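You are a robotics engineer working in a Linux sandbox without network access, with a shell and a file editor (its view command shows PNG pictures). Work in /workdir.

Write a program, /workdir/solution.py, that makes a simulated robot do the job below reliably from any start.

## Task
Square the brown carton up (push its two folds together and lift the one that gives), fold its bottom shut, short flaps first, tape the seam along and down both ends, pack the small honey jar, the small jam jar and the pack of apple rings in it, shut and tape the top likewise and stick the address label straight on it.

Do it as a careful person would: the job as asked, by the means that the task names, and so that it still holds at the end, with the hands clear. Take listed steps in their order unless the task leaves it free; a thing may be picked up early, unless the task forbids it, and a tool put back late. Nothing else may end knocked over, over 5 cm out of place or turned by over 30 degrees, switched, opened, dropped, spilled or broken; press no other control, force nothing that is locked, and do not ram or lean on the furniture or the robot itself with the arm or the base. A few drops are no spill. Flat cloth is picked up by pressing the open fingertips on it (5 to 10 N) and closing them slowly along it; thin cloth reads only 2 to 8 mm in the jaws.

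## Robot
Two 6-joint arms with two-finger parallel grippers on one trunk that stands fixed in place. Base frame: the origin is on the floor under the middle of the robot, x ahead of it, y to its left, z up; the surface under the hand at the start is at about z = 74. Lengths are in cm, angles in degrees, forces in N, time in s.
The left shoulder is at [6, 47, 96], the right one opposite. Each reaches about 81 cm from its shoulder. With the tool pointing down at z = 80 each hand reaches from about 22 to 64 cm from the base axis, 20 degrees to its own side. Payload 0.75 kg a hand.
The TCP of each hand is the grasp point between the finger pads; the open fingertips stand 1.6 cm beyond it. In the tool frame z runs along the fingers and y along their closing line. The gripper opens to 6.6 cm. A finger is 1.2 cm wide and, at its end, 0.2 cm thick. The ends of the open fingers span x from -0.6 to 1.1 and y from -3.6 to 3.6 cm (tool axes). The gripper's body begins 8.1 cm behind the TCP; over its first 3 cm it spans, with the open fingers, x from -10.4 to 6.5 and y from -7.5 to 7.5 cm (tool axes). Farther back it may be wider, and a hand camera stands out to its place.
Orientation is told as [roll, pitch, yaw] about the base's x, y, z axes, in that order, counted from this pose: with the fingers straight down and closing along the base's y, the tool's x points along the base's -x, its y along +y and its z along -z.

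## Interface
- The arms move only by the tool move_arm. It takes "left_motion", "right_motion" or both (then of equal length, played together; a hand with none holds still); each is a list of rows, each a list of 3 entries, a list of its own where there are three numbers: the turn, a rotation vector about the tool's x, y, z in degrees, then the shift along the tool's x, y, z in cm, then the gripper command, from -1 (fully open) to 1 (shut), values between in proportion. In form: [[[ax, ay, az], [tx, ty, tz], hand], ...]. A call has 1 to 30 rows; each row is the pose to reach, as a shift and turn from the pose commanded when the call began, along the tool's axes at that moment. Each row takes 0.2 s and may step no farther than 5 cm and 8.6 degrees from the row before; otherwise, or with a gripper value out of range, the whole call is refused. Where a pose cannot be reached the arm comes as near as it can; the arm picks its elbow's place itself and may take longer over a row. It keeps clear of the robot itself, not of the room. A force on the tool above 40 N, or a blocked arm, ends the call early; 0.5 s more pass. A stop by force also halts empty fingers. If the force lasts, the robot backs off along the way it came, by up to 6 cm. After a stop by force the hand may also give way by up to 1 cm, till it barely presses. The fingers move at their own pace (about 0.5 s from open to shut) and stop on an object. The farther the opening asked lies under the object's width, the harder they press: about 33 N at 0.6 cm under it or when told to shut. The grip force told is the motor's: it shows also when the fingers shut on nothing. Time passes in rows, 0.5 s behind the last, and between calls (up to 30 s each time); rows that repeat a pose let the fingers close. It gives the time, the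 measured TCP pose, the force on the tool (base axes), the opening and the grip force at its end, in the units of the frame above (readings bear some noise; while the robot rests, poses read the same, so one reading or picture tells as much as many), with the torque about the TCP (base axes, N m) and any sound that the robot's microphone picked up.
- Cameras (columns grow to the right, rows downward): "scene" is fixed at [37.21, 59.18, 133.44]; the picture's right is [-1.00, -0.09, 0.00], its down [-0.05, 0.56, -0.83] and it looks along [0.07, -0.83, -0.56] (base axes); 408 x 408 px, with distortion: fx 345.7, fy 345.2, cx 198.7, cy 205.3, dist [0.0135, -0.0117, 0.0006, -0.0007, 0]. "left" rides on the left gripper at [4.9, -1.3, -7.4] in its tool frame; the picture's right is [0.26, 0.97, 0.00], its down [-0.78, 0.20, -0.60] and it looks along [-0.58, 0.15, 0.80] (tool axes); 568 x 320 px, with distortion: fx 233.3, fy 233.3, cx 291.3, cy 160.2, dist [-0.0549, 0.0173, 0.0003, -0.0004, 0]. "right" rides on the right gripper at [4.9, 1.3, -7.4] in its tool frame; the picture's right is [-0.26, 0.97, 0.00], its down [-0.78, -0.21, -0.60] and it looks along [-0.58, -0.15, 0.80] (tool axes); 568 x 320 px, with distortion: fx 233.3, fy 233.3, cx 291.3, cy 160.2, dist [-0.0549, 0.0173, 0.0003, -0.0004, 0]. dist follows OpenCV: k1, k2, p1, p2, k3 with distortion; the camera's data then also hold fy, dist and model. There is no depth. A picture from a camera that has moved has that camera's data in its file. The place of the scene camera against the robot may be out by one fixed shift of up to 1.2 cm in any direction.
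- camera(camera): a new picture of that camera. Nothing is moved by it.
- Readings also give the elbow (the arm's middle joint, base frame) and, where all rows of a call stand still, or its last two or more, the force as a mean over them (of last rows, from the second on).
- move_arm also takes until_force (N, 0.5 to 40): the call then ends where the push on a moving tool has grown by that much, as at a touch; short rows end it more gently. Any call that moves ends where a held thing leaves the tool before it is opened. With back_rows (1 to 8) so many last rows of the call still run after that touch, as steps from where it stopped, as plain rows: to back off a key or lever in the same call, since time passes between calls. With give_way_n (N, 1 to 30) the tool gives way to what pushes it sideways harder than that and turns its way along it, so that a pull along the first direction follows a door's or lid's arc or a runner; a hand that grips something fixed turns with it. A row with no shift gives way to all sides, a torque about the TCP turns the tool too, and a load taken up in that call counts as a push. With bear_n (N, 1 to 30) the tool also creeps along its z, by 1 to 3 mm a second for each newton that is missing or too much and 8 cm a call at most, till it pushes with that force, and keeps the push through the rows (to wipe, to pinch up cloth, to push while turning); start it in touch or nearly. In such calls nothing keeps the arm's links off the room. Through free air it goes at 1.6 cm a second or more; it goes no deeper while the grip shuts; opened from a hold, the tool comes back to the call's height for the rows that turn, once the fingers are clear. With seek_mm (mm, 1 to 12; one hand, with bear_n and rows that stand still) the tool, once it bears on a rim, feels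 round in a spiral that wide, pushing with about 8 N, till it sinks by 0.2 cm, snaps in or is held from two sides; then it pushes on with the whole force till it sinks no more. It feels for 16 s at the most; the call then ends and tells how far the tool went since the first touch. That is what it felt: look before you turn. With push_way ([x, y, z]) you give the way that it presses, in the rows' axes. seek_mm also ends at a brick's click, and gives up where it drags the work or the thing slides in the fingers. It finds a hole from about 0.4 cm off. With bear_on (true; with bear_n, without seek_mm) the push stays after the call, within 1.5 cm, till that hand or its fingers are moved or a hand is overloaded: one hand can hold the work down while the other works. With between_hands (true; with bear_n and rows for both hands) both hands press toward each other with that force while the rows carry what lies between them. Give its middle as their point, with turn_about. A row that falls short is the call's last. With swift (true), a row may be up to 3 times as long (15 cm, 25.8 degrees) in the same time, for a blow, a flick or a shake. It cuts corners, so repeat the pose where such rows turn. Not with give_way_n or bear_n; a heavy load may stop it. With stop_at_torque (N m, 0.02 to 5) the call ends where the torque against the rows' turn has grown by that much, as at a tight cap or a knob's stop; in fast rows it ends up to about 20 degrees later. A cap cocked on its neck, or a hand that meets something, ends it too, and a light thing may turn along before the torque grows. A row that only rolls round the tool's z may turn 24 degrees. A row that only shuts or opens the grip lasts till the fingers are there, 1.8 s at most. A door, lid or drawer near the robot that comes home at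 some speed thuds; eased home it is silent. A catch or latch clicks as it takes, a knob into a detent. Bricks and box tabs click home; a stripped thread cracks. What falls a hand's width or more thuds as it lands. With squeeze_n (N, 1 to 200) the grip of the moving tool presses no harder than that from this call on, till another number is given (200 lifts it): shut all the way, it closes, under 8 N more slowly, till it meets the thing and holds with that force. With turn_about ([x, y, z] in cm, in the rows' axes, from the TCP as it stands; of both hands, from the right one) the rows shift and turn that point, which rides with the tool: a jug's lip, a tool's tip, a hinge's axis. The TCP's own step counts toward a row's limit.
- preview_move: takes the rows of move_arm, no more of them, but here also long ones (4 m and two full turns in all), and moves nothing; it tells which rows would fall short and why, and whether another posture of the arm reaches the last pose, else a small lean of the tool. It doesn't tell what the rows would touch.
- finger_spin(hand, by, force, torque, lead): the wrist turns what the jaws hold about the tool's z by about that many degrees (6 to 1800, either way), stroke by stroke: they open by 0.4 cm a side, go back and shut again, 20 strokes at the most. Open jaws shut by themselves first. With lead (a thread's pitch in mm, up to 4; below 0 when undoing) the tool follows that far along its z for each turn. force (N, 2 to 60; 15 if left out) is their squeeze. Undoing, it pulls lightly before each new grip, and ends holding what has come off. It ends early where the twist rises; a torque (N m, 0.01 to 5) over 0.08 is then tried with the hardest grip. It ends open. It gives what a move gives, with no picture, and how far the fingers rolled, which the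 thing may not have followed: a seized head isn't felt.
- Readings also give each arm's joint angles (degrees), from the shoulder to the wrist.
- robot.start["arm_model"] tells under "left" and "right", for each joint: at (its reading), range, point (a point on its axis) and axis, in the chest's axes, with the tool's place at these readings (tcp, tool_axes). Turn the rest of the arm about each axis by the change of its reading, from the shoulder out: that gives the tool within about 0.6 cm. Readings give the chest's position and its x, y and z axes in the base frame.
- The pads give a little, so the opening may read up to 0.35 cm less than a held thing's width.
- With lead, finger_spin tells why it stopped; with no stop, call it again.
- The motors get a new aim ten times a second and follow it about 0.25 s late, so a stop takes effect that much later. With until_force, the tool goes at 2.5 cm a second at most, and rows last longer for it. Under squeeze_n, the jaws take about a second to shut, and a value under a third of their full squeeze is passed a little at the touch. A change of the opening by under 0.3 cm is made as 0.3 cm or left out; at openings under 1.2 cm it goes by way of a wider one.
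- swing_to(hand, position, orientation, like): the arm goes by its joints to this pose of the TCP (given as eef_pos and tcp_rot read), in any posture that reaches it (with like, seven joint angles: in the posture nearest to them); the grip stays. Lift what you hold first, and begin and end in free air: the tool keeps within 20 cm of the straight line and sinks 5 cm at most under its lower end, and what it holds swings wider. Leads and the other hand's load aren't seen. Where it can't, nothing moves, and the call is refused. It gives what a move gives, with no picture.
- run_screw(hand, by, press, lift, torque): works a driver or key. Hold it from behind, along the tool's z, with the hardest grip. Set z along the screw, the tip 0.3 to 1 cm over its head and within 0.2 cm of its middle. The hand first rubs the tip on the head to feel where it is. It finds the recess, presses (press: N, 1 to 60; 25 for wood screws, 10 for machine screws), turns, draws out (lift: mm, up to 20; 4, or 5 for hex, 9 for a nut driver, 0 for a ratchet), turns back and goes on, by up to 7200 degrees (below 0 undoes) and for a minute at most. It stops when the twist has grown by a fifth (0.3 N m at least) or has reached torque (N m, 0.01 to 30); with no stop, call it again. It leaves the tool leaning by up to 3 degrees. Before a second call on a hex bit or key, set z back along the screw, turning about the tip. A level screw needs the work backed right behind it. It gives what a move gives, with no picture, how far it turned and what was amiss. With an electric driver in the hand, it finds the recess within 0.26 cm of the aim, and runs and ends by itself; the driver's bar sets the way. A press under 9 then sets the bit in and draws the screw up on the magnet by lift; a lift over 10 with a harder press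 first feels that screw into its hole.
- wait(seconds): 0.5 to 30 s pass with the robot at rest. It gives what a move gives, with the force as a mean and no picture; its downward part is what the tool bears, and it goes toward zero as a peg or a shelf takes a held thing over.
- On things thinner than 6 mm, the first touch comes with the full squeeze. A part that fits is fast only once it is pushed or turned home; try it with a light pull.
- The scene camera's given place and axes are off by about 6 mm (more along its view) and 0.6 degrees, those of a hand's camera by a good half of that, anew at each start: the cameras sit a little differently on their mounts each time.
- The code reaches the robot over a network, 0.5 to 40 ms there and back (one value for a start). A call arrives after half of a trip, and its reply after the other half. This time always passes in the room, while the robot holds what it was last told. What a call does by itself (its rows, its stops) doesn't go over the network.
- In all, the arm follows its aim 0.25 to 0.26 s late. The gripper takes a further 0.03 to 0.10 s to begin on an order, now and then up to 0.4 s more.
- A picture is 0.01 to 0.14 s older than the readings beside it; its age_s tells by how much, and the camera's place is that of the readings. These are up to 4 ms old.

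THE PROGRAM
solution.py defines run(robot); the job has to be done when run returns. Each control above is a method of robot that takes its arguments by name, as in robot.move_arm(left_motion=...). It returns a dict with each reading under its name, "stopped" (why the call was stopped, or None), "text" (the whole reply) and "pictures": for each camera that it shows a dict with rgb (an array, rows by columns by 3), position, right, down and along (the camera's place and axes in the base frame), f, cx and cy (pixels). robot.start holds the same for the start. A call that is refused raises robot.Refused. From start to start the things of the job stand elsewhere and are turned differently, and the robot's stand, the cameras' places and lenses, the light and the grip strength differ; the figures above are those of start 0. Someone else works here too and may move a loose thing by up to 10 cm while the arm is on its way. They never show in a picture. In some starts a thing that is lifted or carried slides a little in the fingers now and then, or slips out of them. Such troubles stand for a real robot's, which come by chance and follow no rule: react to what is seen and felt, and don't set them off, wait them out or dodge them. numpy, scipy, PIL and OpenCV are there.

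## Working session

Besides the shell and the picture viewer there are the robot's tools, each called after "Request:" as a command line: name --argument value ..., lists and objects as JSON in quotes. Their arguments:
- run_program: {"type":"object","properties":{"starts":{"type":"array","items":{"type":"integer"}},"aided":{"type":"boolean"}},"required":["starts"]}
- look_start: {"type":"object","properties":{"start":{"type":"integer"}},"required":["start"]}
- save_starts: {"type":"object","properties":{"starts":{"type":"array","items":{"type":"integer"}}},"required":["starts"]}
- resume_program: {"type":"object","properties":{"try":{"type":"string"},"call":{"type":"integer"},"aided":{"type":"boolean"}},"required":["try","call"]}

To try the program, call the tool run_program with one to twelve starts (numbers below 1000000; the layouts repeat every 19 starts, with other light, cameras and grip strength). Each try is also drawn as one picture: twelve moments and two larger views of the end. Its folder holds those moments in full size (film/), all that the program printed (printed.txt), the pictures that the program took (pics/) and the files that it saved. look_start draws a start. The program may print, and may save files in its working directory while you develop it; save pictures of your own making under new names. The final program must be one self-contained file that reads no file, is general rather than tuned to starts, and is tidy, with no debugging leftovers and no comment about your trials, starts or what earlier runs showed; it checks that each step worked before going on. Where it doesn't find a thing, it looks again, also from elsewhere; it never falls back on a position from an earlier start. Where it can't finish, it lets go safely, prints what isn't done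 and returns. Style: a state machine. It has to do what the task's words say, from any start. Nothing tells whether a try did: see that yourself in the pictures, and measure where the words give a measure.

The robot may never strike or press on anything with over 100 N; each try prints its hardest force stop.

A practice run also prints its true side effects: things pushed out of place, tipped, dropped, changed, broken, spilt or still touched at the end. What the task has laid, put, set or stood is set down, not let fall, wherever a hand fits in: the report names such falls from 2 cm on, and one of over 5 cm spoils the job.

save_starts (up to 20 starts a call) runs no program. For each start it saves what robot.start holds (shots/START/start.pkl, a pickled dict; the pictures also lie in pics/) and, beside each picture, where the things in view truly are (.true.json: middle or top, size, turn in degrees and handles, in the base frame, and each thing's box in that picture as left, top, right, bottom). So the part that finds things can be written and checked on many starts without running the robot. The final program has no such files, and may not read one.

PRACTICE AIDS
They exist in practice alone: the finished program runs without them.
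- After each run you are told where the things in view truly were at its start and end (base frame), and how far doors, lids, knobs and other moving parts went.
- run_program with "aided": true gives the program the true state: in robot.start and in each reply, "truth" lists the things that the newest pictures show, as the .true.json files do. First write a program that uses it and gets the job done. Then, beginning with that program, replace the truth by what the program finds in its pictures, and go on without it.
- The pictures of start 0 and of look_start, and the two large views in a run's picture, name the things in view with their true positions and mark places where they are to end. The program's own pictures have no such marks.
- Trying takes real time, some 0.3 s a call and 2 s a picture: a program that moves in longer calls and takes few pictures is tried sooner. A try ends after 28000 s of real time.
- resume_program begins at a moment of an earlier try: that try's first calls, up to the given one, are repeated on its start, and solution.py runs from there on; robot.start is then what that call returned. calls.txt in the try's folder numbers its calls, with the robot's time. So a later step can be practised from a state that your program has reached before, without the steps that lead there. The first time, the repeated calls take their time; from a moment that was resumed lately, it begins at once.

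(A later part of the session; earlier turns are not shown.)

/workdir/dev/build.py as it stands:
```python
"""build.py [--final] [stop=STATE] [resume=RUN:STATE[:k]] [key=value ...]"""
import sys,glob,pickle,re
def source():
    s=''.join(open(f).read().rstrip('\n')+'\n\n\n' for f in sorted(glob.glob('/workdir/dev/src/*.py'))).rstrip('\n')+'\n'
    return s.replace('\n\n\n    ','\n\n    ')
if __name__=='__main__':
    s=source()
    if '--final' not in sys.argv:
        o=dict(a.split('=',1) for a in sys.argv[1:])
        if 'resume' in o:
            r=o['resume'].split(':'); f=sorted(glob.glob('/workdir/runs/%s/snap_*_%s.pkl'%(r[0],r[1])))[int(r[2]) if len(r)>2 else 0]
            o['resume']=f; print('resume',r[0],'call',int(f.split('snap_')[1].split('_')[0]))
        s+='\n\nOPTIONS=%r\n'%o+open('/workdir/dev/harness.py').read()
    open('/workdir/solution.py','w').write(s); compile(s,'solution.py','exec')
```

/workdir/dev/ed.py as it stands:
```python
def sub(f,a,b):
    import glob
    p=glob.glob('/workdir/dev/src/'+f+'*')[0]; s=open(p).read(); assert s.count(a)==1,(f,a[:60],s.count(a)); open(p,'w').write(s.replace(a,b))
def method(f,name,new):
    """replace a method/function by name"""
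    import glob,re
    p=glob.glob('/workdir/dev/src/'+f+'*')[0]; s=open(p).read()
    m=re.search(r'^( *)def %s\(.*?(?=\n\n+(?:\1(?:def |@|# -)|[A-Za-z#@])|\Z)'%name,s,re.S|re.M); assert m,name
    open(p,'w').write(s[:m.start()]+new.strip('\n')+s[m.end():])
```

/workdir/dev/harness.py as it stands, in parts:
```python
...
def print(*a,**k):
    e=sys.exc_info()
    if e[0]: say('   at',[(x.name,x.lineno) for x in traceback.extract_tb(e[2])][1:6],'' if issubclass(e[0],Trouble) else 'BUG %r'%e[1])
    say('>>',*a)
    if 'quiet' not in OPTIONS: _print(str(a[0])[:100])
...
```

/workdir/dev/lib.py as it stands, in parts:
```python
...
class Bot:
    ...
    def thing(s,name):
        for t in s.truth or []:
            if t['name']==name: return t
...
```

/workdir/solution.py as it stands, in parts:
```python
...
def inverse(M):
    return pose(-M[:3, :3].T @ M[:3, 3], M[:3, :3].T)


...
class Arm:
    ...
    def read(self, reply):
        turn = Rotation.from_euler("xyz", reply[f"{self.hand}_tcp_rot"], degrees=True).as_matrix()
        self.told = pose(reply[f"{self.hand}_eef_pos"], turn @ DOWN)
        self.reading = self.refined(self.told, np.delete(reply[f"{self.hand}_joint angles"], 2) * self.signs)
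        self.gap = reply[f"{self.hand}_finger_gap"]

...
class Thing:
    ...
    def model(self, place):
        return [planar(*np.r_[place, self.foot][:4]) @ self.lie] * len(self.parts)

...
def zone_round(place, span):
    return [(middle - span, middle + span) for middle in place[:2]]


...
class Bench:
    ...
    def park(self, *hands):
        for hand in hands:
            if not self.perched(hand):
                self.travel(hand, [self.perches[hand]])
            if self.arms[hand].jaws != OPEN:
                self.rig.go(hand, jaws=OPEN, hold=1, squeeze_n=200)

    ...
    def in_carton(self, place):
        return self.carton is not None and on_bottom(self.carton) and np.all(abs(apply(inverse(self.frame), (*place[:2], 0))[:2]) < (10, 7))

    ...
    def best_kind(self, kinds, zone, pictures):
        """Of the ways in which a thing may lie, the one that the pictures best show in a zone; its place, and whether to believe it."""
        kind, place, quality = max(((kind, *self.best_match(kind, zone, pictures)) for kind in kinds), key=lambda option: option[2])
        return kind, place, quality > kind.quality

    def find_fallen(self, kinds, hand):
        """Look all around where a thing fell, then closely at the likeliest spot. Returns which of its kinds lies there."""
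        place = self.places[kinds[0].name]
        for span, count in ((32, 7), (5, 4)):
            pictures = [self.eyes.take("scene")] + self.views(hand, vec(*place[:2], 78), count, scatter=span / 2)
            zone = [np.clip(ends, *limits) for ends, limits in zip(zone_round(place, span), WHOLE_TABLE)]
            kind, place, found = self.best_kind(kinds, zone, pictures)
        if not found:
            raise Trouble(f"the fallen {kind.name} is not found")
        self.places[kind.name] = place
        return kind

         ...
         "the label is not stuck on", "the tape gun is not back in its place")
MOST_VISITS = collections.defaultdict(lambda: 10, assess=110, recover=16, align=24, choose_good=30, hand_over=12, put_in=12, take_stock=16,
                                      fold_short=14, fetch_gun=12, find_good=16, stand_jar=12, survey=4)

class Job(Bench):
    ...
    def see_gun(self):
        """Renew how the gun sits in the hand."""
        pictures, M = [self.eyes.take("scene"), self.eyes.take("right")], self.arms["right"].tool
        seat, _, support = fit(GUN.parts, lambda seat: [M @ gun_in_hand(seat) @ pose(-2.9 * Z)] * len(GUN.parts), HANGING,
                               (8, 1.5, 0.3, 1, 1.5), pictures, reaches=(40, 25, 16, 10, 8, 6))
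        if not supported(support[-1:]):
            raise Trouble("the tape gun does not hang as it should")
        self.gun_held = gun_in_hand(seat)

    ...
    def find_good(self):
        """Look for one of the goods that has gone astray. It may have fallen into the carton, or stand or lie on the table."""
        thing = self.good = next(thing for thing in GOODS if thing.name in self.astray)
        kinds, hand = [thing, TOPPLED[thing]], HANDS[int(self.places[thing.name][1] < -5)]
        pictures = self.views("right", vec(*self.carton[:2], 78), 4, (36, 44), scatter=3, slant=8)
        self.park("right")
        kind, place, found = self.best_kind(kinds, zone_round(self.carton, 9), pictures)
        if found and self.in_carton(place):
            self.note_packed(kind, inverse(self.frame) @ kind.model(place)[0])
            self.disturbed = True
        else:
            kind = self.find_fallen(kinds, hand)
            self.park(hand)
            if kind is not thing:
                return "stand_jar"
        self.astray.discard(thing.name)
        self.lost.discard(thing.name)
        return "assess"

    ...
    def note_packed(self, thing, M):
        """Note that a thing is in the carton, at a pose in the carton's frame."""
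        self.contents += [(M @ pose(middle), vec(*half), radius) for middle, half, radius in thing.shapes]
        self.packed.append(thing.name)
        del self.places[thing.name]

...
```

```bash
cd /workdir; cat > /tmp/e.py <<'E'
exec(open('/workdir/dev/ed.py').read())
sub('g','(8, 1.5, 0.3, 1, 1.5), pictures','(1, 1, 0.3, 0.7, 1), pictures')
sub('g','''MOST_VISITS = collections.defaultdict(lambda: 10, assess=110, recover=16,''','''MOST_VISITS = collections.defaultdict(lambda: 12, assess=120, recover=18,''')
sub('g','''choose_good=30, hand_over=12, put_in=12, take_stock=16,
                                      fold_short=14, fetch_gun=12, find_good=16, stand_jar=12, survey=4)''','''choose_good=30, take_stock=16,
                                      fold_short=14, take_gun=14, return_gun=14, find_good=16, survey=4)''')
sub('f','''its place, and whether to believe it."""''','''its place, and how sure that is (1 will do)."""''')
sub('f','return kind, place, quality > kind.quality','return kind, place, quality / kind.quality')
sub('f','''    def find_fallen(self, kinds, hand):
        """Look all around where a thing fell, then closely at the likeliest spot. Returns which of its kinds lies there."""
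        place = self.places[kinds[0].name]
''','''    def find_fallen(self, kinds, hand, guesses=()):
        """Look all around where a thing fell, then closely at the likeliest spot. Returns which of its kinds lies there,
        unless one of some earlier guesses is surer."""
        place = self.places[kinds[0].name]
''')
sub('f','''            kind, place, found = self.best_kind(kinds, zone, pictures)
        if not found:
''','''            kind, place, sureness = self.best_kind(kinds, zone, pictures)
        kind, place, sureness = max([(kind, place, sureness), *guesses], key=lambda guess: guess[2])
        if sureness < 1:
''')
sub('g','''        kind, place, found = self.best_kind(kinds, zone_round(self.carton, 9), pictures)
        if found and self.in_carton(place):
            self.note_packed(kind, inverse(self.frame) @ kind.model(place)[0])
            self.disturbed = True
        else:
            kind = self.find_fallen(kinds, hand)
            self.park(hand)
            if kind is not thing:
                return "stand_jar"
''','''        kind, place, sureness = inside = self.best_kind(kinds, zone_round(self.carton, 9), pictures)
        if sureness < 2 or not self.in_carton(place):
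            kind = self.find_fallen(kinds, hand, [inside] if self.in_carton(place) else [])
            place = self.places[thing.name]
            self.park(hand)
        if self.in_carton(place):
            self.note_packed(kind, inverse(self.frame) @ kind.model(place)[0])
            self.disturbed = True
        elif kind is not thing:
            return "stand_jar"
''')
E
python3 /tmp/e.py; python3 dev/build.py --final; diff dev/final_091.py solution.py; grep -n "def note_packed" -A10 dev/src/*.py; grep -n "class Toppled" -A12 dev/src/*.py; python3 -m pyflakes solution.py; cat dev/dryall.sh
```

```text
1411c1411
<         """Of the ways in which a thing may lie, the one that the pictures best show in a zone; its place, and whether to believe it."""
---
>         """Of the ways in which a thing may lie, the one that the pictures best show in a zone; its place, and how sure that is (1 will do)."""
1413c1413
<         return kind, place, quality > kind.quality
---
>         return kind, place, quality / kind.quality
1415,1416c1415,1417
<     def find_fallen(self, kinds, hand):
<         """Look all around where a thing fell, then closely at the likeliest spot. Returns which of its kinds lies there."""
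---
>     def find_fallen(self, kinds, hand, guesses=()):
>         """Look all around where a thing fell, then closely at the likeliest spot. Returns which of its kinds lies there,
>         unless one of some earlier guesses is surer."""
1421,1422c1422,1424
<             kind, place, found = self.best_kind(kinds, zone, pictures)
<         if not found:
---
>             kind, place, sureness = self.best_kind(kinds, zone, pictures)
>         kind, place, sureness = max([(kind, place, sureness), *guesses], key=lambda guess: guess[2])
>         if sureness < 1:
1462,1463c1464,1465
< MOST_VISITS = collections.defaultdict(lambda: 10, assess=110, recover=16, align=24, choose_good=30, hand_over=12, put_in=12, take_stock=16,
<                                       fold_short=14, fetch_gun=12, find_good=16, stand_jar=12, survey=4)
---
> MOST_VISITS = collections.defaultdict(lambda: 12, assess=120, recover=18, align=24, choose_good=30, take_stock=16,
>                                       fold_short=14, take_gun=14, return_gun=14, find_good=16, survey=4)
1914c1916
<                                (8, 1.5, 0.3, 1, 1.5), pictures, reaches=(40, 25, 16, 10, 8, 6))
---
>                                (1, 1, 0.3, 0.7, 1), pictures, reaches=(40, 25, 16, 10, 8, 6))
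2316,2317c2318,2323
<         kind, place, found = self.best_kind(kinds, zone_round(self.carton, 9), pictures)
<         if found and self.in_carton(place):
---
>         kind, place, sureness = inside = self.best_kind(kinds, zone_round(self.carton, 9), pictures)
>         if sureness < 2 or not self.in_carton(place):
>             kind = self.find_fallen(kinds, hand, [inside] if self.in_carton(place) else [])
>             place = self.places[thing.name]
>             self.park(hand)
>         if self.in_carton(place):
2320,2324c2326,2327
<         else:
<             kind = self.find_fallen(kinds, hand)
<             self.park(hand)
<             if kind is not thing:
<                 return "stand_jar"
---
>         elif kind is not thing:
>             return "stand_jar"
dev/src/g_job.py:956:    def note_packed(self, thing, M):
dev/src/g_job.py-957-        """Note that a thing is in the carton, at a pose in the carton's frame."""
dev/src/g_job.py-958-        self.contents += [(M @ pose(middle), vec(*half), radius) for middle, half, radius in thing.shapes]
dev/src/g_job.py-959-        self.packed.append(thing.name)
dev/src/g_job.py-960-        del self.places[thing.name]
dev/src/g_job.py-961-
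dev/src/g_job.py-962-    def slot(self, thing):
dev/src/g_job.py-963-        """How a thing goes into the carton: as planned, or else beside what has fallen in."""
dev/src/g_job.py-964-        good, F = PACKING[thing.name], self.frame
dev/src/g_job.py-965-        if not self.disturbed:
dev/src/g_job.py-966-            return good
dev/src/d_things.py:92:class Toppled(Thing):
dev/src/d_things.py-93-    """A thing that has fallen over. It may lie anywhere, so it is sought by its strong colours alone, and at more places."""
dev/src/d_things.py-94-
dev/src/d_things.py-95-    def __init__(self, thing, parts, lie, quality=25):
dev/src/d_things.py-96-        super().__init__(thing.name, parts, thing.shapes, range(-180, 180, 30), WHOLE_TABLE, quality, lie=lie)
dev/src/d_things.py-97-
dev/src/d_things.py-98-    def likely_places(self, zone, pictures, more):
dev/src/d_things.py-99-        return search([part for part in self.parts if part.colour != "pale"], self.model, zone, self.yaws, pictures, 16 + more)
dev/src/d_things.py-100-
dev/src/d_things.py-101-
dev/src/d_things.py-102-LEFT_ZONE, RIGHT_ZONE, WHOLE_TABLE = ((25, 66), (-10, 32)), ((33, 64), (-60, -28)), ((22, 80), (-78, 42))
dev/src/d_things.py-103-JAR_SOLID = [((0, 0, 2.4), (0, 0, 2.4), 2.5), ((0, 0, 3.4), (1.8, 1.8, 3.4), 0)]
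dev/src/d_things.py-104-
cd /workdir; python3 dev/dry2.py 0,1,2,3,4,5,6,7,8,9 "$@" > /tmp/o1 & python3 dev/dry2.py 10,11,12,13,14,15,16,17,18 "$@" > /tmp/o2; wait; cat /tmp/o1 /tmp/o2 | sed -e 's/\. \+/ /g' -e 's/\[ \+/[/g' -e 's/\.\]/]/g'
python3.13: No module named pyflakes
```

```bash
cd /workdir; python3 -c "import solution; print('ok')"; cp solution.py dev/final_093.py; cp -r dev/src dev/src_093
```

```text
ok
```

Request:
run_program --starts '[464,465,466,467,468,469,470,471,472,473]'

```text
start 464: the program ran to its end; ended at 1634 s after 1280 calls; force stops 0; side effects: none; picture: runs/093_start464/film.png
truly, at the start (base frame, cm): brown carton middle [49.6, -10.2, 74.2], turned -86.0 degrees; small honey jar middle [50.3, 12.1, 78.2], turned -80.0 degrees; brown carton inside top [45.4, -10.5, 81.3], turned -86.0 degrees; small jam jar middle [43.1, 10.9, 78.2], turned -80.0 degrees; pack of apple rings middle [35.8, 9.6, 78.3], turned -80.0 degrees; address label middle [62.7, 11.4, 81.5], turned -83.0 degrees; brown carton left bottom flap middle [41.4, -7.7, 74.8], turned to 0.0 degrees (shut 90.0, open 0.0); brown carton front bottom flap middle [41.2, -10.8, 74.2], turned to 0.0 degrees (shut 90.0, open 0.0); brown carton back bottom flap middle [42.2, -24.7, 75.1], turned to 0.0 degrees (shut 90.0, open 0.0); farm goods board middle [43.1, 10.9, 74.4], turned -80.0 degrees; brown carton left wall middle [49.4, -7.2, 74.8], turned to 2.0 degrees (shut 90.0, open 0.0); brown carton back wall middle [50.5, -24.2, 75.1], turned to 178.0 degrees (shut 90.0, open 0.0); brown carton left top flap middle [57.4, -6.7, 74.8], turned to 0.0 degrees (shut 90.0, open 0.0); brown carton front top flap middle [58.0, -9.7, 74.2],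 turned to 0.0 degrees (shut 90.0, open 0.0); brown carton back top flap middle [58.9, -23.6, 75.1], turned to 0.0 degrees (shut 90.0, open 0.0); label feeder middle [66.2, 11.8, 77.7], turned -83.0 degrees
truly, at the end (base frame, cm): brown carton middle [45.1, -15.0, 74.2], turned -87.0 degrees; small honey jar middle [51.2, 11.9, 78.2], turned -80.0 degrees; small jam jar middle [62.6, 1.3, 76.5], turned 167.0 degrees; pack of apple rings middle [36.4, 8.9, 78.3], turned -79.0 degrees; address label middle [62.7, 11.4, 81.5], turned -83.0 degrees; brown carton right bottom flap middle [37.6, -25.4, 81.4], turned to 0.0 degrees (shut 90.0, open 0.0); brown carton right wall middle [45.6, -25.0, 81.4], turned to 90.7 degrees (shut 90.0, open 0.0); brown carton back bottom flap middle [36.7, -15.2, 88.5], turned to 0.0 degrees (shut 90.0, open 0.0); brown carton back wall middle [45.1, -14.8, 88.5], turned to 89.3 degrees (shut 90.0, open 0.0); brown carton right top flap middle [53.6, -24.7, 81.4], turned to -0.0 degrees (shut 90.0, open 0.0); label feeder middle [66.2, 11.8, 77.7], turned -83.0 degrees; red tape gun middle [51.3, -51.7, 76.9], turned 10.0 degrees; brown carton back top flap middle [53.5, -14.4, 88.5], turned to 0.0 degrees (shut 90.0, open 0.0); brown carton left top flap middle [52.6, -4.3, 81.4], turned to 0.0 degrees (shut 90.0, open 0.0); farm goods board middle [43.7, 10.3, 74.4], turned -79.0 degrees; brown carton left wall middle [44.6, -4.7, 81.4], turned to 90.7 degrees (shut 90.0, open 0.0)
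truly, parts that move: brown carton left bottom flap turns from 90 (shut) to 0 (open) degrees: 0 at the start, 0 to 0 on the way, 0 at the end; brown carton front bottom flap turns from 90 (shut) to 0 (open) degrees: 0 at the start, 0 to 0.1 on the way, 0.1 at the end; brown carton back bottom flap turns from 90 (shut) to 0 (open) degrees: 0 at the start, 0 to 0 on the way, 0 at the end; brown carton left wall turns from 90 (shut) to 0 (open) degrees: 2 at the start, 2 to 134.6 on the way, 90.7 at the end; brown carton back wall turns from 90 (shut) to 0 (open) degrees: 178 at the start, 45.4 to 178 on the way, 89.3 at the end; brown carton left top flap turns from 90 (shut) to 0 (open) degrees: 0 at the start, 0 to 0 on the way, 0 at the end; brown carton front top flap turns from 90 (shut) to 0 (open) degrees: 0 at the start, 0 to 0 on the way, 0 at the end; brown carton back top flap turns from 90 (shut) to 0 (open) degrees: 0 at the start, 0 to 0 on the way, 0 at the end
stand_up: the carton is not as it should be
stand_up: the carton is not as it should be
take_stock: not found: jam jar
find_good: the fallen jam jar is not found
stand_jar: index 4 is out of bounds for axis 0 with size 4
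find_good: the fallen jam jar is not found
find_good: the fallen jam jar is not found
find_good: the fallen jam jar is not found
stand_jar: index 4 is out of bounds for axis 0 with size 4
find_good: the fallen jam jar is not found
find_good: the fallen jam jar is not found
find_good: the fallen jam jar is not found
find_good: the fallen jam jar is not found
find_good: the fallen jam jar is not found
stand_jar: index 4 is out of bounds for axis 0 with size 4
stand_jar: index 4 is out of bounds for axis 0 with size 4
stand_jar: index 4 is out of bounds for axis 0 with size 4
find_good: the fallen jam jar is not found
find_good: the fallen jam jar is not found
recover: tried too often
Not finished: the carton is not squared up; its bottom is not taped shut; the goods are not all packed; its top is not taped shut; the label is not stuck on

start 465: the program ran to its end; ended at 1105 s after 717 calls; force stops 1, the hardest at 40 N; side effects: none; picture: runs/093_start465/film.png
truly, at the start (base frame, cm): brown carton middle [44.7, -21.6, 74.2], turned -103.0 degrees; small honey jar middle [46.3, 4.3, 78.2], turned -87.0 degrees; brown carton inside top [40.6, -20.7, 81.3], turned -103.0 degrees; small jam jar middle [39.0, 3.9, 78.2], turned -87.0 degrees; pack of apple rings middle [31.7, 3.6, 78.3], turned -87.0 degrees; address label middle [57.9, 2.1, 81.5], turned -116.0 degrees; brown carton left bottom flap middle [37.6, -16.9, 74.8], turned to 0.0 degrees (shut 90.0, open 0.0); brown carton front bottom flap middle [36.5, -19.7, 74.2], turned to 0.0 degrees (shut 90.0, open 0.0); brown carton left wall middle [45.4, -18.7, 74.8], turned to 2.0 degrees (shut 90.0, open 0.0); brown carton back bottom flap middle [33.5, -33.4, 75.1],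 turned to 0.0 degrees (shut 90.0, open 0.0); brown carton back wall middle [41.7, -35.2, 75.1], turned to 178.0 degrees (shut 90.0, open 0.0); brown carton left top flap middle [53.2, -20.4, 74.8], turned to 0.0 degrees (shut 90.0, open 0.0); brown carton front top flap middle [52.9, -23.4, 74.2], turned to 0.0 degrees (shut 90.0, open 0.0); brown carton back top flap middle [49.8, -37.1, 75.1], turned to 0.0 degrees (shut 90.0, open 0.0); farm goods board middle [39.0, 3.9, 74.4], turned -87.0 degrees; label feeder middle [61.1, 0.5, 77.7], turned -116.0 degrees
truly, at the end (base frame, cm): brown carton middle [44.8, -13.2, 79.0], turned -51.0 degrees; address label middle [41.7, -15.6, 84.0], turned -140.0 degrees; brown carton right top flap middle [43.4, -22.9, 83.4], turned to 90.0 degrees (shut 90.0, open 0.0); brown carton back top flap middle [36.5, -20.1, 83.8], turned to 90.2 degrees (shut 90.0, open 0.0); brown carton right wall middle [45.7, -25.6, 79.0], turned to 89.7 degrees (shut 90.0, open 0.0); brown carton back wall middle [33.7, -22.3, 79.0], turned to 90.3 degrees (shut 90.0, open 0.0); brown carton front top flap middle [42.0, -15.4, 83.8], turned to 90.3 degrees (shut 90.0, open 0.0); red tape gun middle [46.0, -53.7, 76.9], turned -5.0 degrees; brown carton left top flap middle [35.1, -12.6, 83.4], turned to 90.0 degrees (shut 90.0, open 0.0); brown carton left wall middle [32.8, -9.9, 79.0], turned to 89.7 degrees (shut 90.0, open 0.0)
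truly, parts that move: brown carton left bottom flap turns from 90 (shut) to 0 (open) degrees: 0 at the start, -0.1 to 101.9 on the way, 89.8 at the end; brown carton front bottom flap turns from 90 (shut) to 0 (open) degrees: 0 at the start, 0 to 90.4 on the way, 90.2 at the end; brown carton left wall turns from 90 (shut) to 0 (open) degrees: 2 at the start, 2 to 135 on the way, 89.7 at the end; brown carton back bottom flap turns from 90 (shut) to 0 (open) degrees: 0 at the start, -1.5 to 90.4 on the way, 90.1 at the end; brown carton back wall turns from 90 (shut) to 0 (open) degrees: 178 at the start, 45 to 178 on the way, 90.3 at the end; brown carton left top flap turns from 90 (shut) to 0 (open) degrees: 0 at the start, -1.2 to 101.3 on the way, 90 at the end; brown carton front top flap turns from 90 (shut) to 0 (open) degrees: 0 at the start, -2 to 90.4 on the way, 90.3 at the end; brown carton back top flap turns from 90 (shut) to 0 (open) degrees: 0 at the start, -0.1 to 90.4 on the way, 90.2 at the end
The label lies 0 degrees off the seam's direction.

start 466: the program ran to its end; ended at 1521 s after 954 calls; force stops 0; side effects: none; picture: runs/093_start466/film.png
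truly, at the start (base frame, cm): brown carton middle [51.5, -4.3, 74.2], turned -94.0 degrees; small honey jar middle [37.1, 23.2, 78.2], turned -23.0 degrees; brown carton inside top [47.3, -4.1, 81.3], turned -94.0 degrees; small jam jar middle [34.2, 16.5, 78.2], turned -23.0 degrees; pack of apple rings middle [31.3, 9.7, 78.3], turned -23.0 degrees; address label middle [53.9, 15.6, 81.5], turned -79.0 degrees; farm goods board middle [34.2, 16.5, 74.4], turned -23.0 degrees; brown carton left bottom flap middle [43.7, -0.8, 74.8], turned to 0.0 degrees (shut 90.0, open 0.0); brown carton front bottom flap middle [43.1, -3.8, 74.2], turned to 0.0 degrees (shut 90.0, open 0.0); brown carton back bottom flap middle [42.3, -17.8, 75.1], turned to 0.0 degrees (shut 90.0, open 0.0); brown carton left wall middle [51.7, -1.3, 74.8], turned to 2.0 degrees (shut 90.0, open 0.0); label feeder middle [57.3, 16.3, 77.7], turned -79.0 degrees; brown carton back wall middle [50.6, -18.3, 75.1], turned to 178.0 degrees (shut 90.0, open 0.0); brown carton left top flap middle [59.7, -1.8, 74.8], turned to 0.0 degrees (shut 90.0, open 0.0); brown carton front top flap middle [59.9, -4.9, 74.2], turned to 0.0 degrees (shut 90.0, open 0.0); brown carton back top flap middle [59.0, -18.8, 75.1], turned to 0.0 degrees (shut 90.0, open 0.0)
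truly, at the end (base frame, cm): brown carton middle [28.7, -14.2, 85.9], turned -26.0 degrees; small honey jar middle [37.1, 23.2, 78.2], turned -23.0 degrees; brown carton inside top [31.8, -7.8, 90.1], turned -26.0 degrees; small jam jar middle [34.2, 16.5, 78.2], turned -23.0 degrees; pack of apple rings middle [31.3, 9.7, 78.3], turned -23.0 degrees; address label middle [53.9, 15.6, 81.5], turned -79.0 degrees; red tape gun middle [42.3, -36.8, 76.9], turned 14.0 degrees; brown carton right bottom flap middle [37.8, -10.6, 90.3], turned to 90.0 degrees (shut 90.0, open 0.0); brown carton right wall middle [41.0, -12.2, 85.9], turned to 89.9 degrees (shut 90.0, open 0.0); brown carton front bottom flap middle [30.3, -11.0, 90.7], turned to 90.3 degrees (shut 90.0, open 0.0); brown carton right top flap middle [41.0, -12.2, 77.9], turned to -0.0 degrees (shut 90.0, open 0.0); brown carton back bottom flap middle [33.4, -4.5, 90.7], turned to 90.3 degrees (shut 90.0, open 0.0); brown carton front top flap middle [28.8, -14.1, 77.5], turned to 1.5 degrees (shut 90.0, open 0.0); brown carton left bottom flap middle [25.9, -4.9, 90.3], turned to 90.0 degrees (shut 90.0, open 0.0); brown carton back wall middle [35.0, -1.3, 85.9], turned to 90.1 degrees (shut 90.0, open 0.0); label feeder middle [57.3, 16.3, 77.7], turned -79.0 degrees
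truly, parts that move: brown carton left bottom flap turns from 90 (shut) to 0 (open) degrees: 0 at the start, -0.1 to 104 on the way, 90 at the end; brown carton front bottom flap turns from 90 (shut) to 0 (open) degrees: 0 at the start, 0 to 90.4 on the way, 90.3 at the end; brown carton back bottom flap turns from 90 (shut) to 0 (open) degrees: 0 at the start, -1.5 to 90.4 on the way, 90.3 at the end; brown carton left wall turns from 90 (shut) to 0 (open) degrees: 2 at the start, 2 to 135 on the way, 89.9 at the end; brown carton back wall turns from 90 (shut) to 0 (open) degrees: 178 at the start, 45 to 178 on the way, 90.1 at the end; brown carton left top flap turns from 90 (shut) to 0 (open) degrees: 0 at the start, 0 to 0 on the way, 0 at the end; brown carton front top flap turns from 90 (shut) to 0 (open) degrees: 0 at the start, -1 to 5.1 on the way, 1.5 at the end; brown carton back top flap turns from 90 (shut) to 0 (open) degrees: 0 at the start, -13.1 to 2.7 on the way, -0.8 at the end
press_shut: the flaps do not lie flat
take_gun: stopped in row 10 (right hand): the held thing left the tool; the commanded pose is now the measured one
tape: the tape gun does not hang as it should
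check_tape: the tape is incomplete
return_gun: stopped in row 27 (right hand): the held thing left the tool; the commanded pose is now the measured one
check_tape: the tape is incomplete
take_gun: stopped in row 6 (right hand): the held thing left the tool; the commanded pose is now the measured one
press_shut: the flaps do not lie flat
press_shut: the flaps do not lie flat
press_shut: the flaps do not lie flat
press_shut: the flaps do not lie flat
press_shut: the flaps do not lie flat
press_shut: the flaps do not lie flat
press_shut: tried too often
Not finished: its bottom is not taped shut; the goods are not all packed; its top is not taped shut; the label is not stuck on

start 467: the program ran to its end; ended at 1238 s after 780 calls; force stops 0; side effects: none; picture: runs/093_start467/film.png
truly, at the start (base frame, cm): brown carton middle [50.2, -0.7, 74.2], turned -99.0 degrees; small honey jar middle [44.8, 21.6, 78.2], turned -119.0 degrees; brown carton inside top [46.0, 0.0, 81.3], turned -99.0 degrees; small jam jar middle [38.4, 25.1, 78.2], turned -119.0 degrees; pack of apple rings middle [31.9, 28.7, 78.3], turned -119.0 degrees; address label middle [57.1, 20.6, 81.5], turned -75.0 degrees; brown carton back bottom flap middle [39.8, -13.3, 75.1], turned to 0.0 degrees (shut 90.0, open 0.0); brown carton front bottom flap middle [41.9, 0.6, 74.2], turned to 0.0 degrees (shut 90.0, open 0.0); brown carton right bottom flap middle [39.8, -16.3, 74.4], turned to -0.0 degrees (shut 90.0, open 0.0); brown carton left bottom flap middle [42.7, 3.5, 74.8], turned to 0.0 degrees (shut 90.0, open 0.0); brown carton back wall middle [48.1, -14.5, 75.1], turned to 178.0 degrees (shut 90.0, open 0.0); brown carton right wall middle [47.7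, -17.5, 74.4], turned to 2.0 degrees (shut 90.0, open 0.0); brown carton left wall middle [50.6, 2.3, 74.8], turned to 2.0 degrees (shut 90.0, open 0.0); farm goods board middle [38.4, 25.1, 74.4], turned -119.0 degrees; brown carton back top flap middle [56.4, -15.7, 75.1], turned to 0.0 degrees (shut 90.0, open 0.0); brown carton right top flap middle [55.6, -18.7, 74.4], turned to -0.0 degrees (shut 90.0, open 0.0)
truly, at the end (base frame, cm): brown carton middle [44.1, -13.0, 79.0], turned -45.0 degrees; address label middle [41.6, -15.8, 84.0], turned -135.0 degrees; farm goods board middle [38.4, 25.1, 74.4], turned -119.0 degrees; label feeder middle [60.5, 21.5, 77.7], turned -75.0 degrees; brown carton left top flap middle [34.4, -13.3, 83.4], turned to 90.0 degrees (shut 90.0, open 0.0); brown carton front top flap middle [41.6, -15.5, 83.8], turned to 90.3 degrees (shut 90.0, open 0.0); brown carton left wall middle [31.9, -10.8, 79.0], turned to 89.6 degrees (shut 90.0, open 0.0); brown carton right top flap middle [43.7, -22.7, 83.4], turned to 90.0 degrees (shut 90.0, open 0.0); brown carton back top flap middle [36.5, -20.6, 83.8], turned to 90.2 degrees (shut 90.0, open 0.0); red tape gun middle [46.4, -34.9, 76.9], turned 20.0 degrees; brown carton right wall middle [46.2, -25.3, 79.0], turned to 89.6 degrees (shut 90.0, open 0.0)
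truly, parts that move: brown carton back bottom flap turns from 90 (shut) to 0 (open) degrees: 0 at the start, -1.5 to 90.3 on the way, 90 at the end; brown carton front bottom flap turns from 90 (shut) to 0 (open) degrees: 0 at the start, -0.2 to 90.4 on the way, 90 at the end; brown carton right bottom flap turns from 90 (shut) to 0 (open) degrees: -0 at the start, -0 to 101.4 on the way, 89.8 at the end; brown carton left bottom flap turns from 90 (shut) to 0 (open) degrees: 0 at the start, -0.1 to 102.6 on the way, 89.7 at the end; brown carton back wall turns from 90 (shut) to 0 (open) degrees: 178 at the start, 45 to 178 on the way, 90.4 at the end; brown carton right wall turns from 90 (shut) to 0 (open) degrees: 2 at the start, 2 to 135 on the way, 89.6 at the end; brown carton left wall turns from 90 (shut) to 0 (open) degrees: 2 at the start, 2 to 135 on the way, 89.6 at the end; brown carton back top flap turns from 90 (shut) to 0 (open) degrees: 0 at the start, 0 to 90.4 on the way, 90.2 at the end
The label lies 0 degrees off the seam's direction.

start 468: the program ran to its end; ended at 1283 s after 846 calls; force stops 1, the hardest at 42 N; side effects: none; picture: runs/093_start468/film.png
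truly, at the start (base frame, cm): brown carton middle [44.7, -15.8, 74.2], turned -116.0 degrees; small honey jar middle [31.9, 17.5, 78.2], turned 61.0 degrees; brown carton inside top [40.9, -13.9, 81.3], turned -116.0 degrees; small jam jar middle [38.3, 14.0, 78.2], turned 61.0 degrees; pack of apple rings middle [44.8, 10.4, 78.3], turned 61.0 degrees; address label middle [56.6, 9.3, 81.5], turned -87.0 degrees; farm goods board middle [38.3, 14.0, 74.4], turned 61.0 degrees; brown carton front bottom flap middle [37.2, -12.1, 74.2], turned to 0.0 degrees (shut 90.0, open 0.0); brown carton left bottom flap middle [38.8, -9.6, 74.8], turned to 0.0 degrees (shut 90.0, open 0.0); brown carton back bottom flap middle [31.1, -24.7, 75.1], turned to 0.0 degrees (shut 90.0, open 0.0); brown carton left wall middle [46.0, -13.1, 74.8], turned to 2.0 degrees (shut 90.0, open 0.0); brown carton back wall middle [38.6, -28.4, 75.1], turned to 178.0 degrees (shut 90.0, open 0.0); label feeder middle [60.1, 9.5, 77.7], turned -87.0 degrees; brown carton left top flap middle [53.2, -16.5, 74.8], turned to 0.0 degrees (shut 90.0, open 0.0); brown carton front top flap middle [52.3, -19.4, 74.2], turned to 0.0 degrees (shut 90.0, open 0.0); brown carton back top flap middle [46.2, -32.0, 75.1], turned to 0.0 degrees (shut 90.0, open 0.0)
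truly, at the end (base frame, cm): brown carton middle [45.3, -13.2, 79.0], turned -49.0 degrees; address label middle [42.3, -15.8, 84.0], turned -138.0 degrees; brown carton right top flap middle [44.3, -22.9, 83.4], turned to 90.0 degrees (shut 90.0, open 0.0); brown carton back top flap middle [37.3, -20.4, 83.8], turned to 90.2 degrees (shut 90.0, open 0.0); brown carton right wall middle [46.6, -25.6, 79.0], turned to 89.5 degrees (shut 90.0, open 0.0); red tape gun middle [45.2, -49.2, 76.9], turned 1.0 degrees; brown carton back wall middle [34.6, -22.7, 79.0], turned to 90.5 degrees (shut 90.0, open 0.0); brown carton front top flap middle [42.6, -15.5, 83.8], turned to 90.3 degrees (shut 90.0, open 0.0); brown carton left top flap middle [35.6, -13.0, 83.4], turned to 90.0 degrees (shut 90.0, open 0.0); brown carton left wall middle [33.2, -10.3, 79.0], turned to 89.5 degrees (shut 90.0, open 0.0); farm goods board middle [38.3, 14.0, 74.4], turned 61.0 degrees
truly, parts that move: brown carton front bottom flap turns from 90 (shut) to 0 (open) degrees: 0 at the start, 0 to 90.4 on the way, 90.2 at the end; brown carton left bottom flap turns from 90 (shut) to 0 (open) degrees: 0 at the start, -0.1 to 104.4 on the way, 89.8 at the end; brown carton back bottom flap turns from 90 (shut) to 0 (open) degrees: 0 at the start, -1.6 to 90.3 on the way, 90.2 at the end; brown carton left wall turns from 90 (shut) to 0 (open) degrees: 2 at the start, 2 to 135 on the way, 89.5 at the end; brown carton back wall turns from 90 (shut) to 0 (open) degrees: 178 at the start, 45 to 178 on the way, 90.5 at the end; brown carton left top flap turns from 90 (shut) to 0 (open) degrees: 0 at the start, -2.2 to 104 on the way, 90 at the end; brown carton front top flap turns from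 90 (shut) to 0 (open) degrees: 0 at the start, -0.4 to 90.3 on the way, 90.3 at the end; brown carton back top flap turns from 90 (shut) to 0 (open) degrees: 0 at the start, -0.2 to 90.4 on the way, 90.2 at the end
The label lies 1 degrees off the seam's direction.

start 469: the program ran to its end; ended at 1160 s after 746 calls; force stops 0; side effects: none; picture: runs/093_start469/film.png
truly, at the start (base frame, cm): brown carton middle [44.7, -8.0, 74.2], turned -107.0 degrees; small honey jar middle [31.6, 25.7, 78.2], turned 45.0 degrees; brown carton inside top [40.7, -6.8, 81.3], turned -107.0 degrees; small jam jar middle [36.8, 20.5, 78.2], turned 45.0 degrees; pack of apple rings middle [42.0, 15.3, 78.3], turned 45.0 degrees; address label middle [57.9, 17.6, 81.5], turned -91.0 degrees; farm goods board middle [36.8, 20.5, 74.4], turned 45.0 degrees; brown carton back bottom flap middle [32.6, -18.9, 75.1], turned to 0.0 degrees (shut 90.0, open 0.0); brown carton front bottom flap middle [36.7, -5.5, 74.2], turned to 0.0 degrees (shut 90.0, open 0.0); brown carton left bottom flap middle [37.9, -2.8, 74.8], turned to 0.0 degrees (shut 90.0, open 0.0); label feeder middle [61.4, 17.5, 77.7], turned -91.0 degrees; brown carton back wall middle [40.6, -21.4, 75.1], turned to 178.0 degrees (shut 90.0, open 0.0); brown carton left wall middle [45.6, -5.1, 74.8], turned to 2.0 degrees (shut 90.0, open 0.0); brown carton left top flap middle [53.2, -7.5, 74.8], turned to 0.0 degrees (shut 90.0, open 0.0); brown carton back top flap middle [48.6, -23.8, 75.1], turned to 0.0 degrees (shut 90.0, open 0.0); brown carton front top flap middle [52.7, -10.5, 74.2], turned to 0.0 degrees (shut 90.0, open 0.0)
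truly, at the end (base frame, cm): brown carton middle [45.5, -13.2, 79.0], turned -50.0 degrees; address label middle [42.4, -15.7, 84.0], turned -139.0 degrees; brown carton right top flap middle [44.2, -22.9, 83.4], turned to 90.0 degrees (shut 90.0, open 0.0); red tape gun middle [46.1, -41.5, 76.9], turned 19.0 degrees; brown carton back top flap middle [37.2, -20.2, 83.8], turned to 90.2 degrees (shut 90.0, open 0.0); brown carton right wall middle [46.5, -25.6, 79.0], turned to 89.6 degrees (shut 90.0, open 0.0); brown carton back wall middle [34.5, -22.5, 79.0], turned to 90.4 degrees (shut 90.0, open 0.0); brown carton front top flap middle [42.7, -15.5, 83.8], turned to 90.3 degrees (shut 90.0, open 0.0); farm goods board middle [36.8, 20.5, 74.4], turned 45.0 degrees; brown carton left top flap middle [35.7, -12.7, 83.4], turned to 90.0 degrees (shut 90.0, open 0.0); label feeder middle [61.4, 17.5, 77.7], turned -91.0 degrees; brown carton left wall middle [33.4, -10.0, 79.0], turned to 89.6 degrees (shut 90.0, open 0.0)
truly, parts that move: brown carton back bottom flap turns from 90 (shut) to 0 (open) degrees: 0 at the start, -1.5 to 90.4 on the way, 90 at the end; brown carton front bottom flap turns from 90 (shut) to 0 (open) degrees: 0 at the start, 0 to 90.4 on the way, 90 at the end; brown carton left bottom flap turns from 90 (shut) to 0 (open) degrees: 0 at the start, -0.1 to 103.8 on the way, 89.8 at the end; brown carton back wall turns from 90 (shut) to 0 (open) degrees: 178 at the start, 45 to 178 on the way, 90.4 at the end; brown carton left wall turns from 90 (shut) to 0 (open) degrees: 2 at the start, 2 to 135 on the way, 89.6 at the end; brown carton left top flap turns from 90 (shut) to 0 (open) degrees: 0 at the start, -2 to 102.7 on the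 way, 90 at the end; brown carton back top flap turns from 90 (shut) to 0 (open) degrees: 0 at the start, -0.7 to 90.4 on the way, 90.2 at the end; brown carton front top flap turns from 90 (shut) to 0 (open) degrees: 0 at the start, -1.1 to 90.4 on the way, 90.3 at the end
The label lies 1 degrees off the seam's direction.

start 470: the program ran to its end; ended at 1217 s after 766 calls; force stops 0; side effects: none; picture: runs/093_start470/film.png
truly, at the start (base frame, cm): brown carton middle [51.5, -11.0, 74.2], turned -116.0 degrees; small honey jar middle [43.7, 7.9, 78.2], turned -118.0 degrees; brown carton inside top [47.7, -9.1, 81.3], turned -116.0 degrees; small jam jar middle [37.3, 11.4, 78.2], turned -118.0 degrees; pack of apple rings middle [30.8, 14.9, 78.3], turned -118.0 degrees; address label middle [54.2, 8.3, 81.5], turned -81.0 degrees; farm goods board middle [37.3, 11.4, 74.4], turned -118.0 degrees; brown carton back bottom flap middle [37.8, -19.8, 75.1], turned to 0.0 degrees (shut 90.0, open 0.0); label feeder middle [57.7, 8.9, 77.7], turned -81.0 degrees; brown carton right bottom flap middle [36.9, -22.7, 74.4], turned to -0.0 degrees (shut 90.0, open 0.0); brown carton front bottom flap middle [44.0, -7.3, 74.2], turned to 0.0 degrees (shut 90.0, open 0.0); brown carton left bottom flap middle [45.7, -4.7, 74.8], turned to 0.0 degrees (shut 90.0, open 0.0); brown carton back wall middle [45.4, -23.5, 75.1], turned to 178.0 degrees (shut 90.0, open 0.0); brown carton right wall middle [44.0, -26.2, 74.4], turned to 2.0 degrees (shut 90.0, open 0.0); brown carton left wall middle [52.8, -8.2, 74.8], turned to 2.0 degrees (shut 90.0, open 0.0)
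truly, at the end (base frame, cm): brown carton middle [45.1, -13.0, 79.0], turned -49.0 degrees; address label middle [42.2, -15.5, 84.0], turned -138.0 degrees; farm goods board middle [36.6, 12.0, 74.4], turned -121.0 degrees; label feeder middle [57.7, 8.9, 77.7], turned -81.0 degrees; brown carton left top flap middle [35.4, -12.7, 83.4], turned to 90.0 degrees (shut 90.0, open 0.0); brown carton front top flap middle [42.4, -15.3, 83.8], turned to 90.3 degrees (shut 90.0, open 0.0); brown carton left wall middle [33.0, -10.0, 79.0], turned to 89.6 degrees (shut 90.0, open 0.0); brown carton back top flap middle [37.0, -20.1, 83.8], turned to 90.2 degrees (shut 90.0, open 0.0); brown carton right top flap middle [44.0, -22.7, 83.4], turned to 90.0 degrees (shut 90.0, open 0.0); red tape gun middle [44.7, -46.2, 76.9], turned 18.0 degrees; brown carton right wall middle [46.3, -25.4, 79.0], turned to 89.6 degrees (shut 90.0, open 0.0)
truly, parts that move: brown carton back bottom flap turns from 90 (shut) to 0 (open) degrees: 0 at the start, -1.4 to 90.3 on the way, 90 at the end; brown carton right bottom flap turns from 90 (shut) to 0 (open) degrees: -0 at the start, -0.1 to 105.5 on the way, 89.8 at the end; brown carton front bottom flap turns from 90 (shut) to 0 (open) degrees: 0 at the start, 0 to 90.4 on the way, 90 at the end; brown carton left bottom flap turns from 90 (shut) to 0 (open) degrees: 0 at the start, -0.1 to 105.5 on the way, 89.7 at the end; brown carton back wall turns from 90 (shut) to 0 (open) degrees: 178 at the start, 45 to 178 on the way, 90.4 at the end; brown carton right wall turns from 90 (shut) to 0 (open) degrees: 2 at the start, 2 to 135 on the way, 89.6 at the end; brown carton left wall turns from 90 (shut) to 0 (open) degrees: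 2 at the start, 2 to 135 on the way, 89.6 at the end; brown carton left top flap turns from 90 (shut) to 0 (open) degrees: 0 at the start, -1.7 to 102.4 on the way, 90 at the end
The label lies 1 degrees off the seam's direction.

start 471: the program ran to its end; ended at 1239 s after 782 calls; force stops 1, the hardest at 40 N; side effects: none; picture: runs/093_start471/film.png
truly, at the start (base frame, cm): brown carton middle [40.4, -7.7, 74.2], turned -78.0 degrees; small honey jar middle [31.3, 22.5, 78.2], turned 41.0 degrees; brown carton inside top [36.3, -8.6, 81.3], turned -78.0 degrees; small jam jar middle [36.1, 17.0, 78.2], turned 41.0 degrees; pack of apple rings middle [41.0, 11.4, 78.3], turned 41.0 degrees; address label middle [52.4, 13.3, 81.5], turned -80.0 degrees; brown carton left bottom flap middle [31.9, -6.4, 74.8], turned to 0.0 degrees (shut 90.0, open 0.0); farm goods board middle [36.1, 17.0, 74.4], turned 41.0 degrees; brown carton left wall middle [39.8, -4.8, 74.8], turned to 2.0 degrees (shut 90.0, open 0.0); brown carton front bottom flap middle [32.2, -9.5, 74.2], turned to 0.0 degrees (shut 90.0, open 0.0); brown carton left top flap middle [47.6, -3.1, 74.8], turned to 0.0 degrees (shut 90.0, open 0.0); brown carton back bottom flap middle [35.1, -23.2, 75.1], turned to 0.0 degrees (shut 90.0, open 0.0); brown carton front top flap middle [48.6, -6.0, 74.2], turned to 0.0 degrees (shut 90.0, open 0.0); label feeder middle [55.9, 13.9, 77.7], turned -80.0 degrees; brown carton back wall middle [43.3, -21.4, 75.1], turned to 178.0 degrees (shut 90.0, open 0.0); brown carton right bottom flap middle [36.2, -26.0, 74.4], turned to -0.0 degrees (shut 90.0, open 0.0)
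truly, at the end (base frame, cm): brown carton middle [45.0, -13.6, 79.0], turned -50.0 degrees; address label middle [42.0, -16.0, 84.0], turned -140.0 degrees; label feeder middle [55.9, 13.9, 77.7], turned -80.0 degrees; farm goods board middle [36.1, 17.0, 74.4], turned 41.0 degrees; brown carton left top flap middle [35.2, -13.1, 83.4], turned to 89.9 degrees (shut 90.0, open 0.0); brown carton front top flap middle [42.2, -15.9, 83.8], turned to 90.3 degrees (shut 90.0, open 0.0); brown carton left wall middle [32.9, -10.3, 79.0], turned to 89.7 degrees (shut 90.0, open 0.0); brown carton right top flap middle [43.6, -23.3, 83.4], turned to 89.9 degrees (shut 90.0, open 0.0); brown carton back top flap middle [36.7, -20.5, 83.8], turned to 90.2 degrees (shut 90.0, open 0.0); red tape gun middle [41.1, -46.4, 76.9], turned 18.0 degrees; brown carton right wall middle [45.9, -26.1, 79.0], turned to 89.7 degrees (shut 90.0, open 0.0)
truly, parts that move: brown carton left bottom flap turns from 90 (shut) to 0 (open) degrees: 0 at the start, -0.1 to 101.3 on the way, 89.7 at the end; brown carton left wall turns from 90 (shut) to 0 (open) degrees: 2 at the start, 2 to 135 on the way, 89.7 at the end; brown carton front bottom flap turns from 90 (shut) to 0 (open) degrees: 0 at the start, 0 to 90.4 on the way, 90 at the end; brown carton left top flap turns from 90 (shut) to 0 (open) degrees: 0 at the start, -1.4 to 100.6 on the way, 89.9 at the end; brown carton back bottom flap turns from 90 (shut) to 0 (open) degrees: 0 at the start, -1.6 to 90.3 on the way, 90 at the end; brown carton front top flap turns from 90 (shut) to 0 (open) degrees: 0 at the start, -0.8 to 90.4 on the way, 90.3 at the end; brown carton back wall turns from 90 (shut) to 0 (open) degrees: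 178 at the start, 45 to 178 on the way, 90.3 at the end; brown carton right bottom flap turns from 90 (shut) to 0 (open) degrees: -0 at the start, -0.1 to 103.7 on the way, 89.8 at the end
The label lies 1 degrees off the seam's direction.

start 472: the program ran to its end; ended at 1238 s after 815 calls; force stops 3, the hardest at 46 N; side effects: none; picture: runs/093_start472/film.png
truly, at the start (base frame, cm): brown carton middle [45.5, -17.1, 74.2], turned -91.0 degrees; small honey jar middle [36.3, 13.1, 78.2], turned -11.0 degrees; brown carton inside top [41.3, -17.1, 81.3], turned -91.0 degrees; small jam jar middle [34.9, 5.9, 78.2], turned -11.0 degrees; pack of apple rings middle [33.4, -1.3, 78.3], turned -11.0 degrees; address label middle [49.5, 7.3, 81.5], turned -78.0 degrees; farm goods board middle [34.9, 5.9, 74.4], turned -11.0 degrees; brown carton back bottom flap middle [37.0, -31.0, 75.1], turned to 0.0 degrees (shut 90.0, open 0.0); brown carton back wall middle [45.3, -31.1, 75.1], turned to 178.0 degrees (shut 90.0, open 0.0); brown carton front bottom flap middle [37.2, -17.0, 74.2], turned to 0.0 degrees (shut 90.0, open 0.0); label feeder middle [52.9, 8.0, 77.7], turned -78.0 degrees; brown carton left bottom flap middle [37.6, -14.0, 74.8], turned to 0.0 degrees (shut 90.0, open 0.0); brown carton left wall middle [45.6, -14.1, 74.8], turned to 2.0 degrees (shut 90.0, open 0.0); brown carton back top flap middle [53.7, -31.2, 75.1], turned to 0.0 degrees (shut 90.0, open 0.0); brown carton front top flap middle [53.9, -17.3, 74.2], turned to 0.0 degrees (shut 90.0, open 0.0); brown carton left top flap middle [53.6, -14.2, 74.8], turned to 0.0 degrees (shut 90.0, open 0.0)
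truly, at the end (base frame, cm): brown carton middle [41.9, -15.0, 79.0], turned -45.0 degrees; address label middle [39.1, -17.9, 84.0], turned -135.0 degrees; brown carton right top flap middle [41.5, -24.8, 83.4], turned to 90.0 degrees (shut 90.0, open 0.0); brown carton back top flap middle [34.3, -22.7, 83.8], turned to 90.2 degrees (shut 90.0, open 0.0); brown carton right wall middle [44.0, -27.3, 79.0], turned to 89.4 degrees (shut 90.0, open 0.0); brown carton front top flap middle [39.4, -17.5, 83.8], turned to 90.3 degrees (shut 90.0, open 0.0); brown carton back wall middle [31.8, -25.2, 79.0], turned to 90.5 degrees (shut 90.0, open 0.0); red tape gun middle [44.3, -53.4, 76.9], turned 16.0 degrees; brown carton left top flap middle [32.2, -15.3, 83.4], turned to 90.0 degrees (shut 90.0, open 0.0); brown carton left wall middle [29.7, -12.8, 79.0], turned to 89.4 degrees (shut 90.0, open 0.0)
truly, parts that move: brown carton back bottom flap turns from 90 (shut) to 0 (open) degrees: 0 at the start, -1.5 to 90.3 on the way, 90.2 at the end; brown carton back wall turns from 90 (shut) to 0 (open) degrees: 178 at the start, 45 to 178 on the way, 90.5 at the end; brown carton front bottom flap turns from 90 (shut) to 0 (open) degrees: 0 at the start, 0 to 90.3 on the way, 90.2 at the end; brown carton left bottom flap turns from 90 (shut) to 0 (open) degrees: 0 at the start, 0 to 106 on the way, 89.8 at the end; brown carton left wall turns from 90 (shut) to 0 (open) degrees: 2 at the start, 2 to 135 on the way, 89.4 at the end; brown carton back top flap turns from 90 (shut) to 0 (open) degrees: 0 at the start, -1.1 to 90.4 on the way, 90.2 at the end; brown carton front top flap turns from 90 (shut) to 0 (open) degrees: 0 at the start, -0.8 to 90.4 on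 the way, 90.3 at the end; brown carton left top flap turns from 90 (shut) to 0 (open) degrees: 0 at the start, -2.1 to 104.3 on the way, 90 at the end
align: stopped in row 3 (right hand): the force on the tool passed its limit at 42 N (the readings are from after the stop); the commanded pose is now the measured one
align: stopped in row 7 (right hand): the force on the tool passed its limit at 46 N (the readings are from after the stop); the commanded pose is now the measured one
The label lies 0 degrees off the seam's direction.

start 473: the program ran to its end; ended at 1248 s after 843 calls; force stops 0; side effects: none; picture: runs/093_start473/film.png
truly, at the start (base frame, cm): brown carton middle [49.9, -20.9, 74.2], turned -85.0 degrees; small honey jar middle [44.7, 1.9, 78.2], turned -175.0 degrees; brown carton inside top [45.7, -21.2, 81.3], turned -85.0 degrees; small jam jar middle [44.0, 9.2, 78.2], turned -175.0 degrees; pack of apple rings middle [43.3, 16.6, 78.3], turned -175.0 degrees; address label middle [60.8, 9.0, 81.5], turned -95.0 degrees; brown carton left bottom flap middle [41.7, -18.6, 74.8], turned to 0.0 degrees (shut 90.0, open 0.0); brown carton front bottom flap middle [41.5, -21.6, 74.2], turned to 0.0 degrees (shut 90.0, open 0.0); farm goods board middle [44.0, 9.2, 74.4], turned -175.0 degrees; brown carton left wall middle [49.6, -17.9, 74.8], turned to 2.0 degrees (shut 90.0, open 0.0); brown carton back bottom flap middle [42.8, -35.6, 75.1], turned to 0.0 degrees (shut 90.0, open 0.0); brown carton right bottom flap middle [43.5, -38.5, 74.4], turned to -0.0 degrees (shut 90.0, open 0.0); brown carton back wall middle [51.2, -34.8, 75.1], turned to 178.0 degrees (shut 90.0, open 0.0); brown carton left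 top flap middle [57.6, -17.1, 74.8], turned to 0.0 degrees (shut 90.0, open 0.0); brown carton front top flap middle [58.2, -20.1, 74.2], turned to 0.0 degrees (shut 90.0, open 0.0); brown carton back top flap middle [59.5, -34.0, 75.1], turned to 0.0 degrees (shut 90.0, open 0.0)
truly, at the end (base frame, cm): brown carton middle [45.1, -13.2, 79.0], turned -50.0 degrees; address label middle [42.0, -15.7, 84.0], turned -139.0 degrees; farm goods board middle [44.0, 9.2, 74.4], turned -174.0 degrees; label feeder middle [64.3, 8.7, 77.7], turned -95.0 degrees; brown carton back top flap middle [36.9, -20.2, 83.8], turned to 90.2 degrees (shut 90.0, open 0.0); brown carton left top flap middle [35.3, -12.8, 83.4], turned to 90.0 degrees (shut 90.0, open 0.0); brown carton right top flap middle [43.8, -22.9, 83.4], turned to 90.0 degrees (shut 90.0, open 0.0); brown carton left wall middle [33.0, -10.0, 79.0], turned to 89.6 degrees (shut 90.0, open 0.0); brown carton front top flap middle [42.3, -15.5, 83.8], turned to 90.3 degrees (shut 90.0, open 0.0)
truly, parts that move: brown carton left bottom flap turns from 90 (shut) to 0 (open) degrees: 0 at the start, 0 to 100.8 on the way, 89.7 at the end; brown carton front bottom flap turns from 90 (shut) to 0 (open) degrees: 0 at the start, -0.2 to 90.4 on the way, 90 at the end; brown carton left wall turns from 90 (shut) to 0 (open) degrees: 2 at the start, 2 to 135 on the way, 89.6 at the end; brown carton back bottom flap turns from 90 (shut) to 0 (open) degrees: 0 at the start, -1.5 to 90.4 on the way, 90.2 at the end; brown carton right bottom flap turns from 90 (shut) to 0 (open) degrees: -0 at the start, -0.1 to 105 on the way, 89.8 at the end; brown carton back wall turns from 90 (shut) to 0 (open) degrees: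 178 at the start, 45 to 178 on the way, 90.4 at the end; brown carton left top flap turns from 90 (shut) to 0 (open) degrees: 0 at the start, -2.2 to 102.8 on the way, 90 at the end; brown carton front top flap turns from 90 (shut) to 0 (open) degrees: 0 at the start, -0.9 to 90.4 on the way, 90.3 at the end
put_in: the jam jar had to be looked for anew
The label lies 0 degrees off the seam's direction.
```

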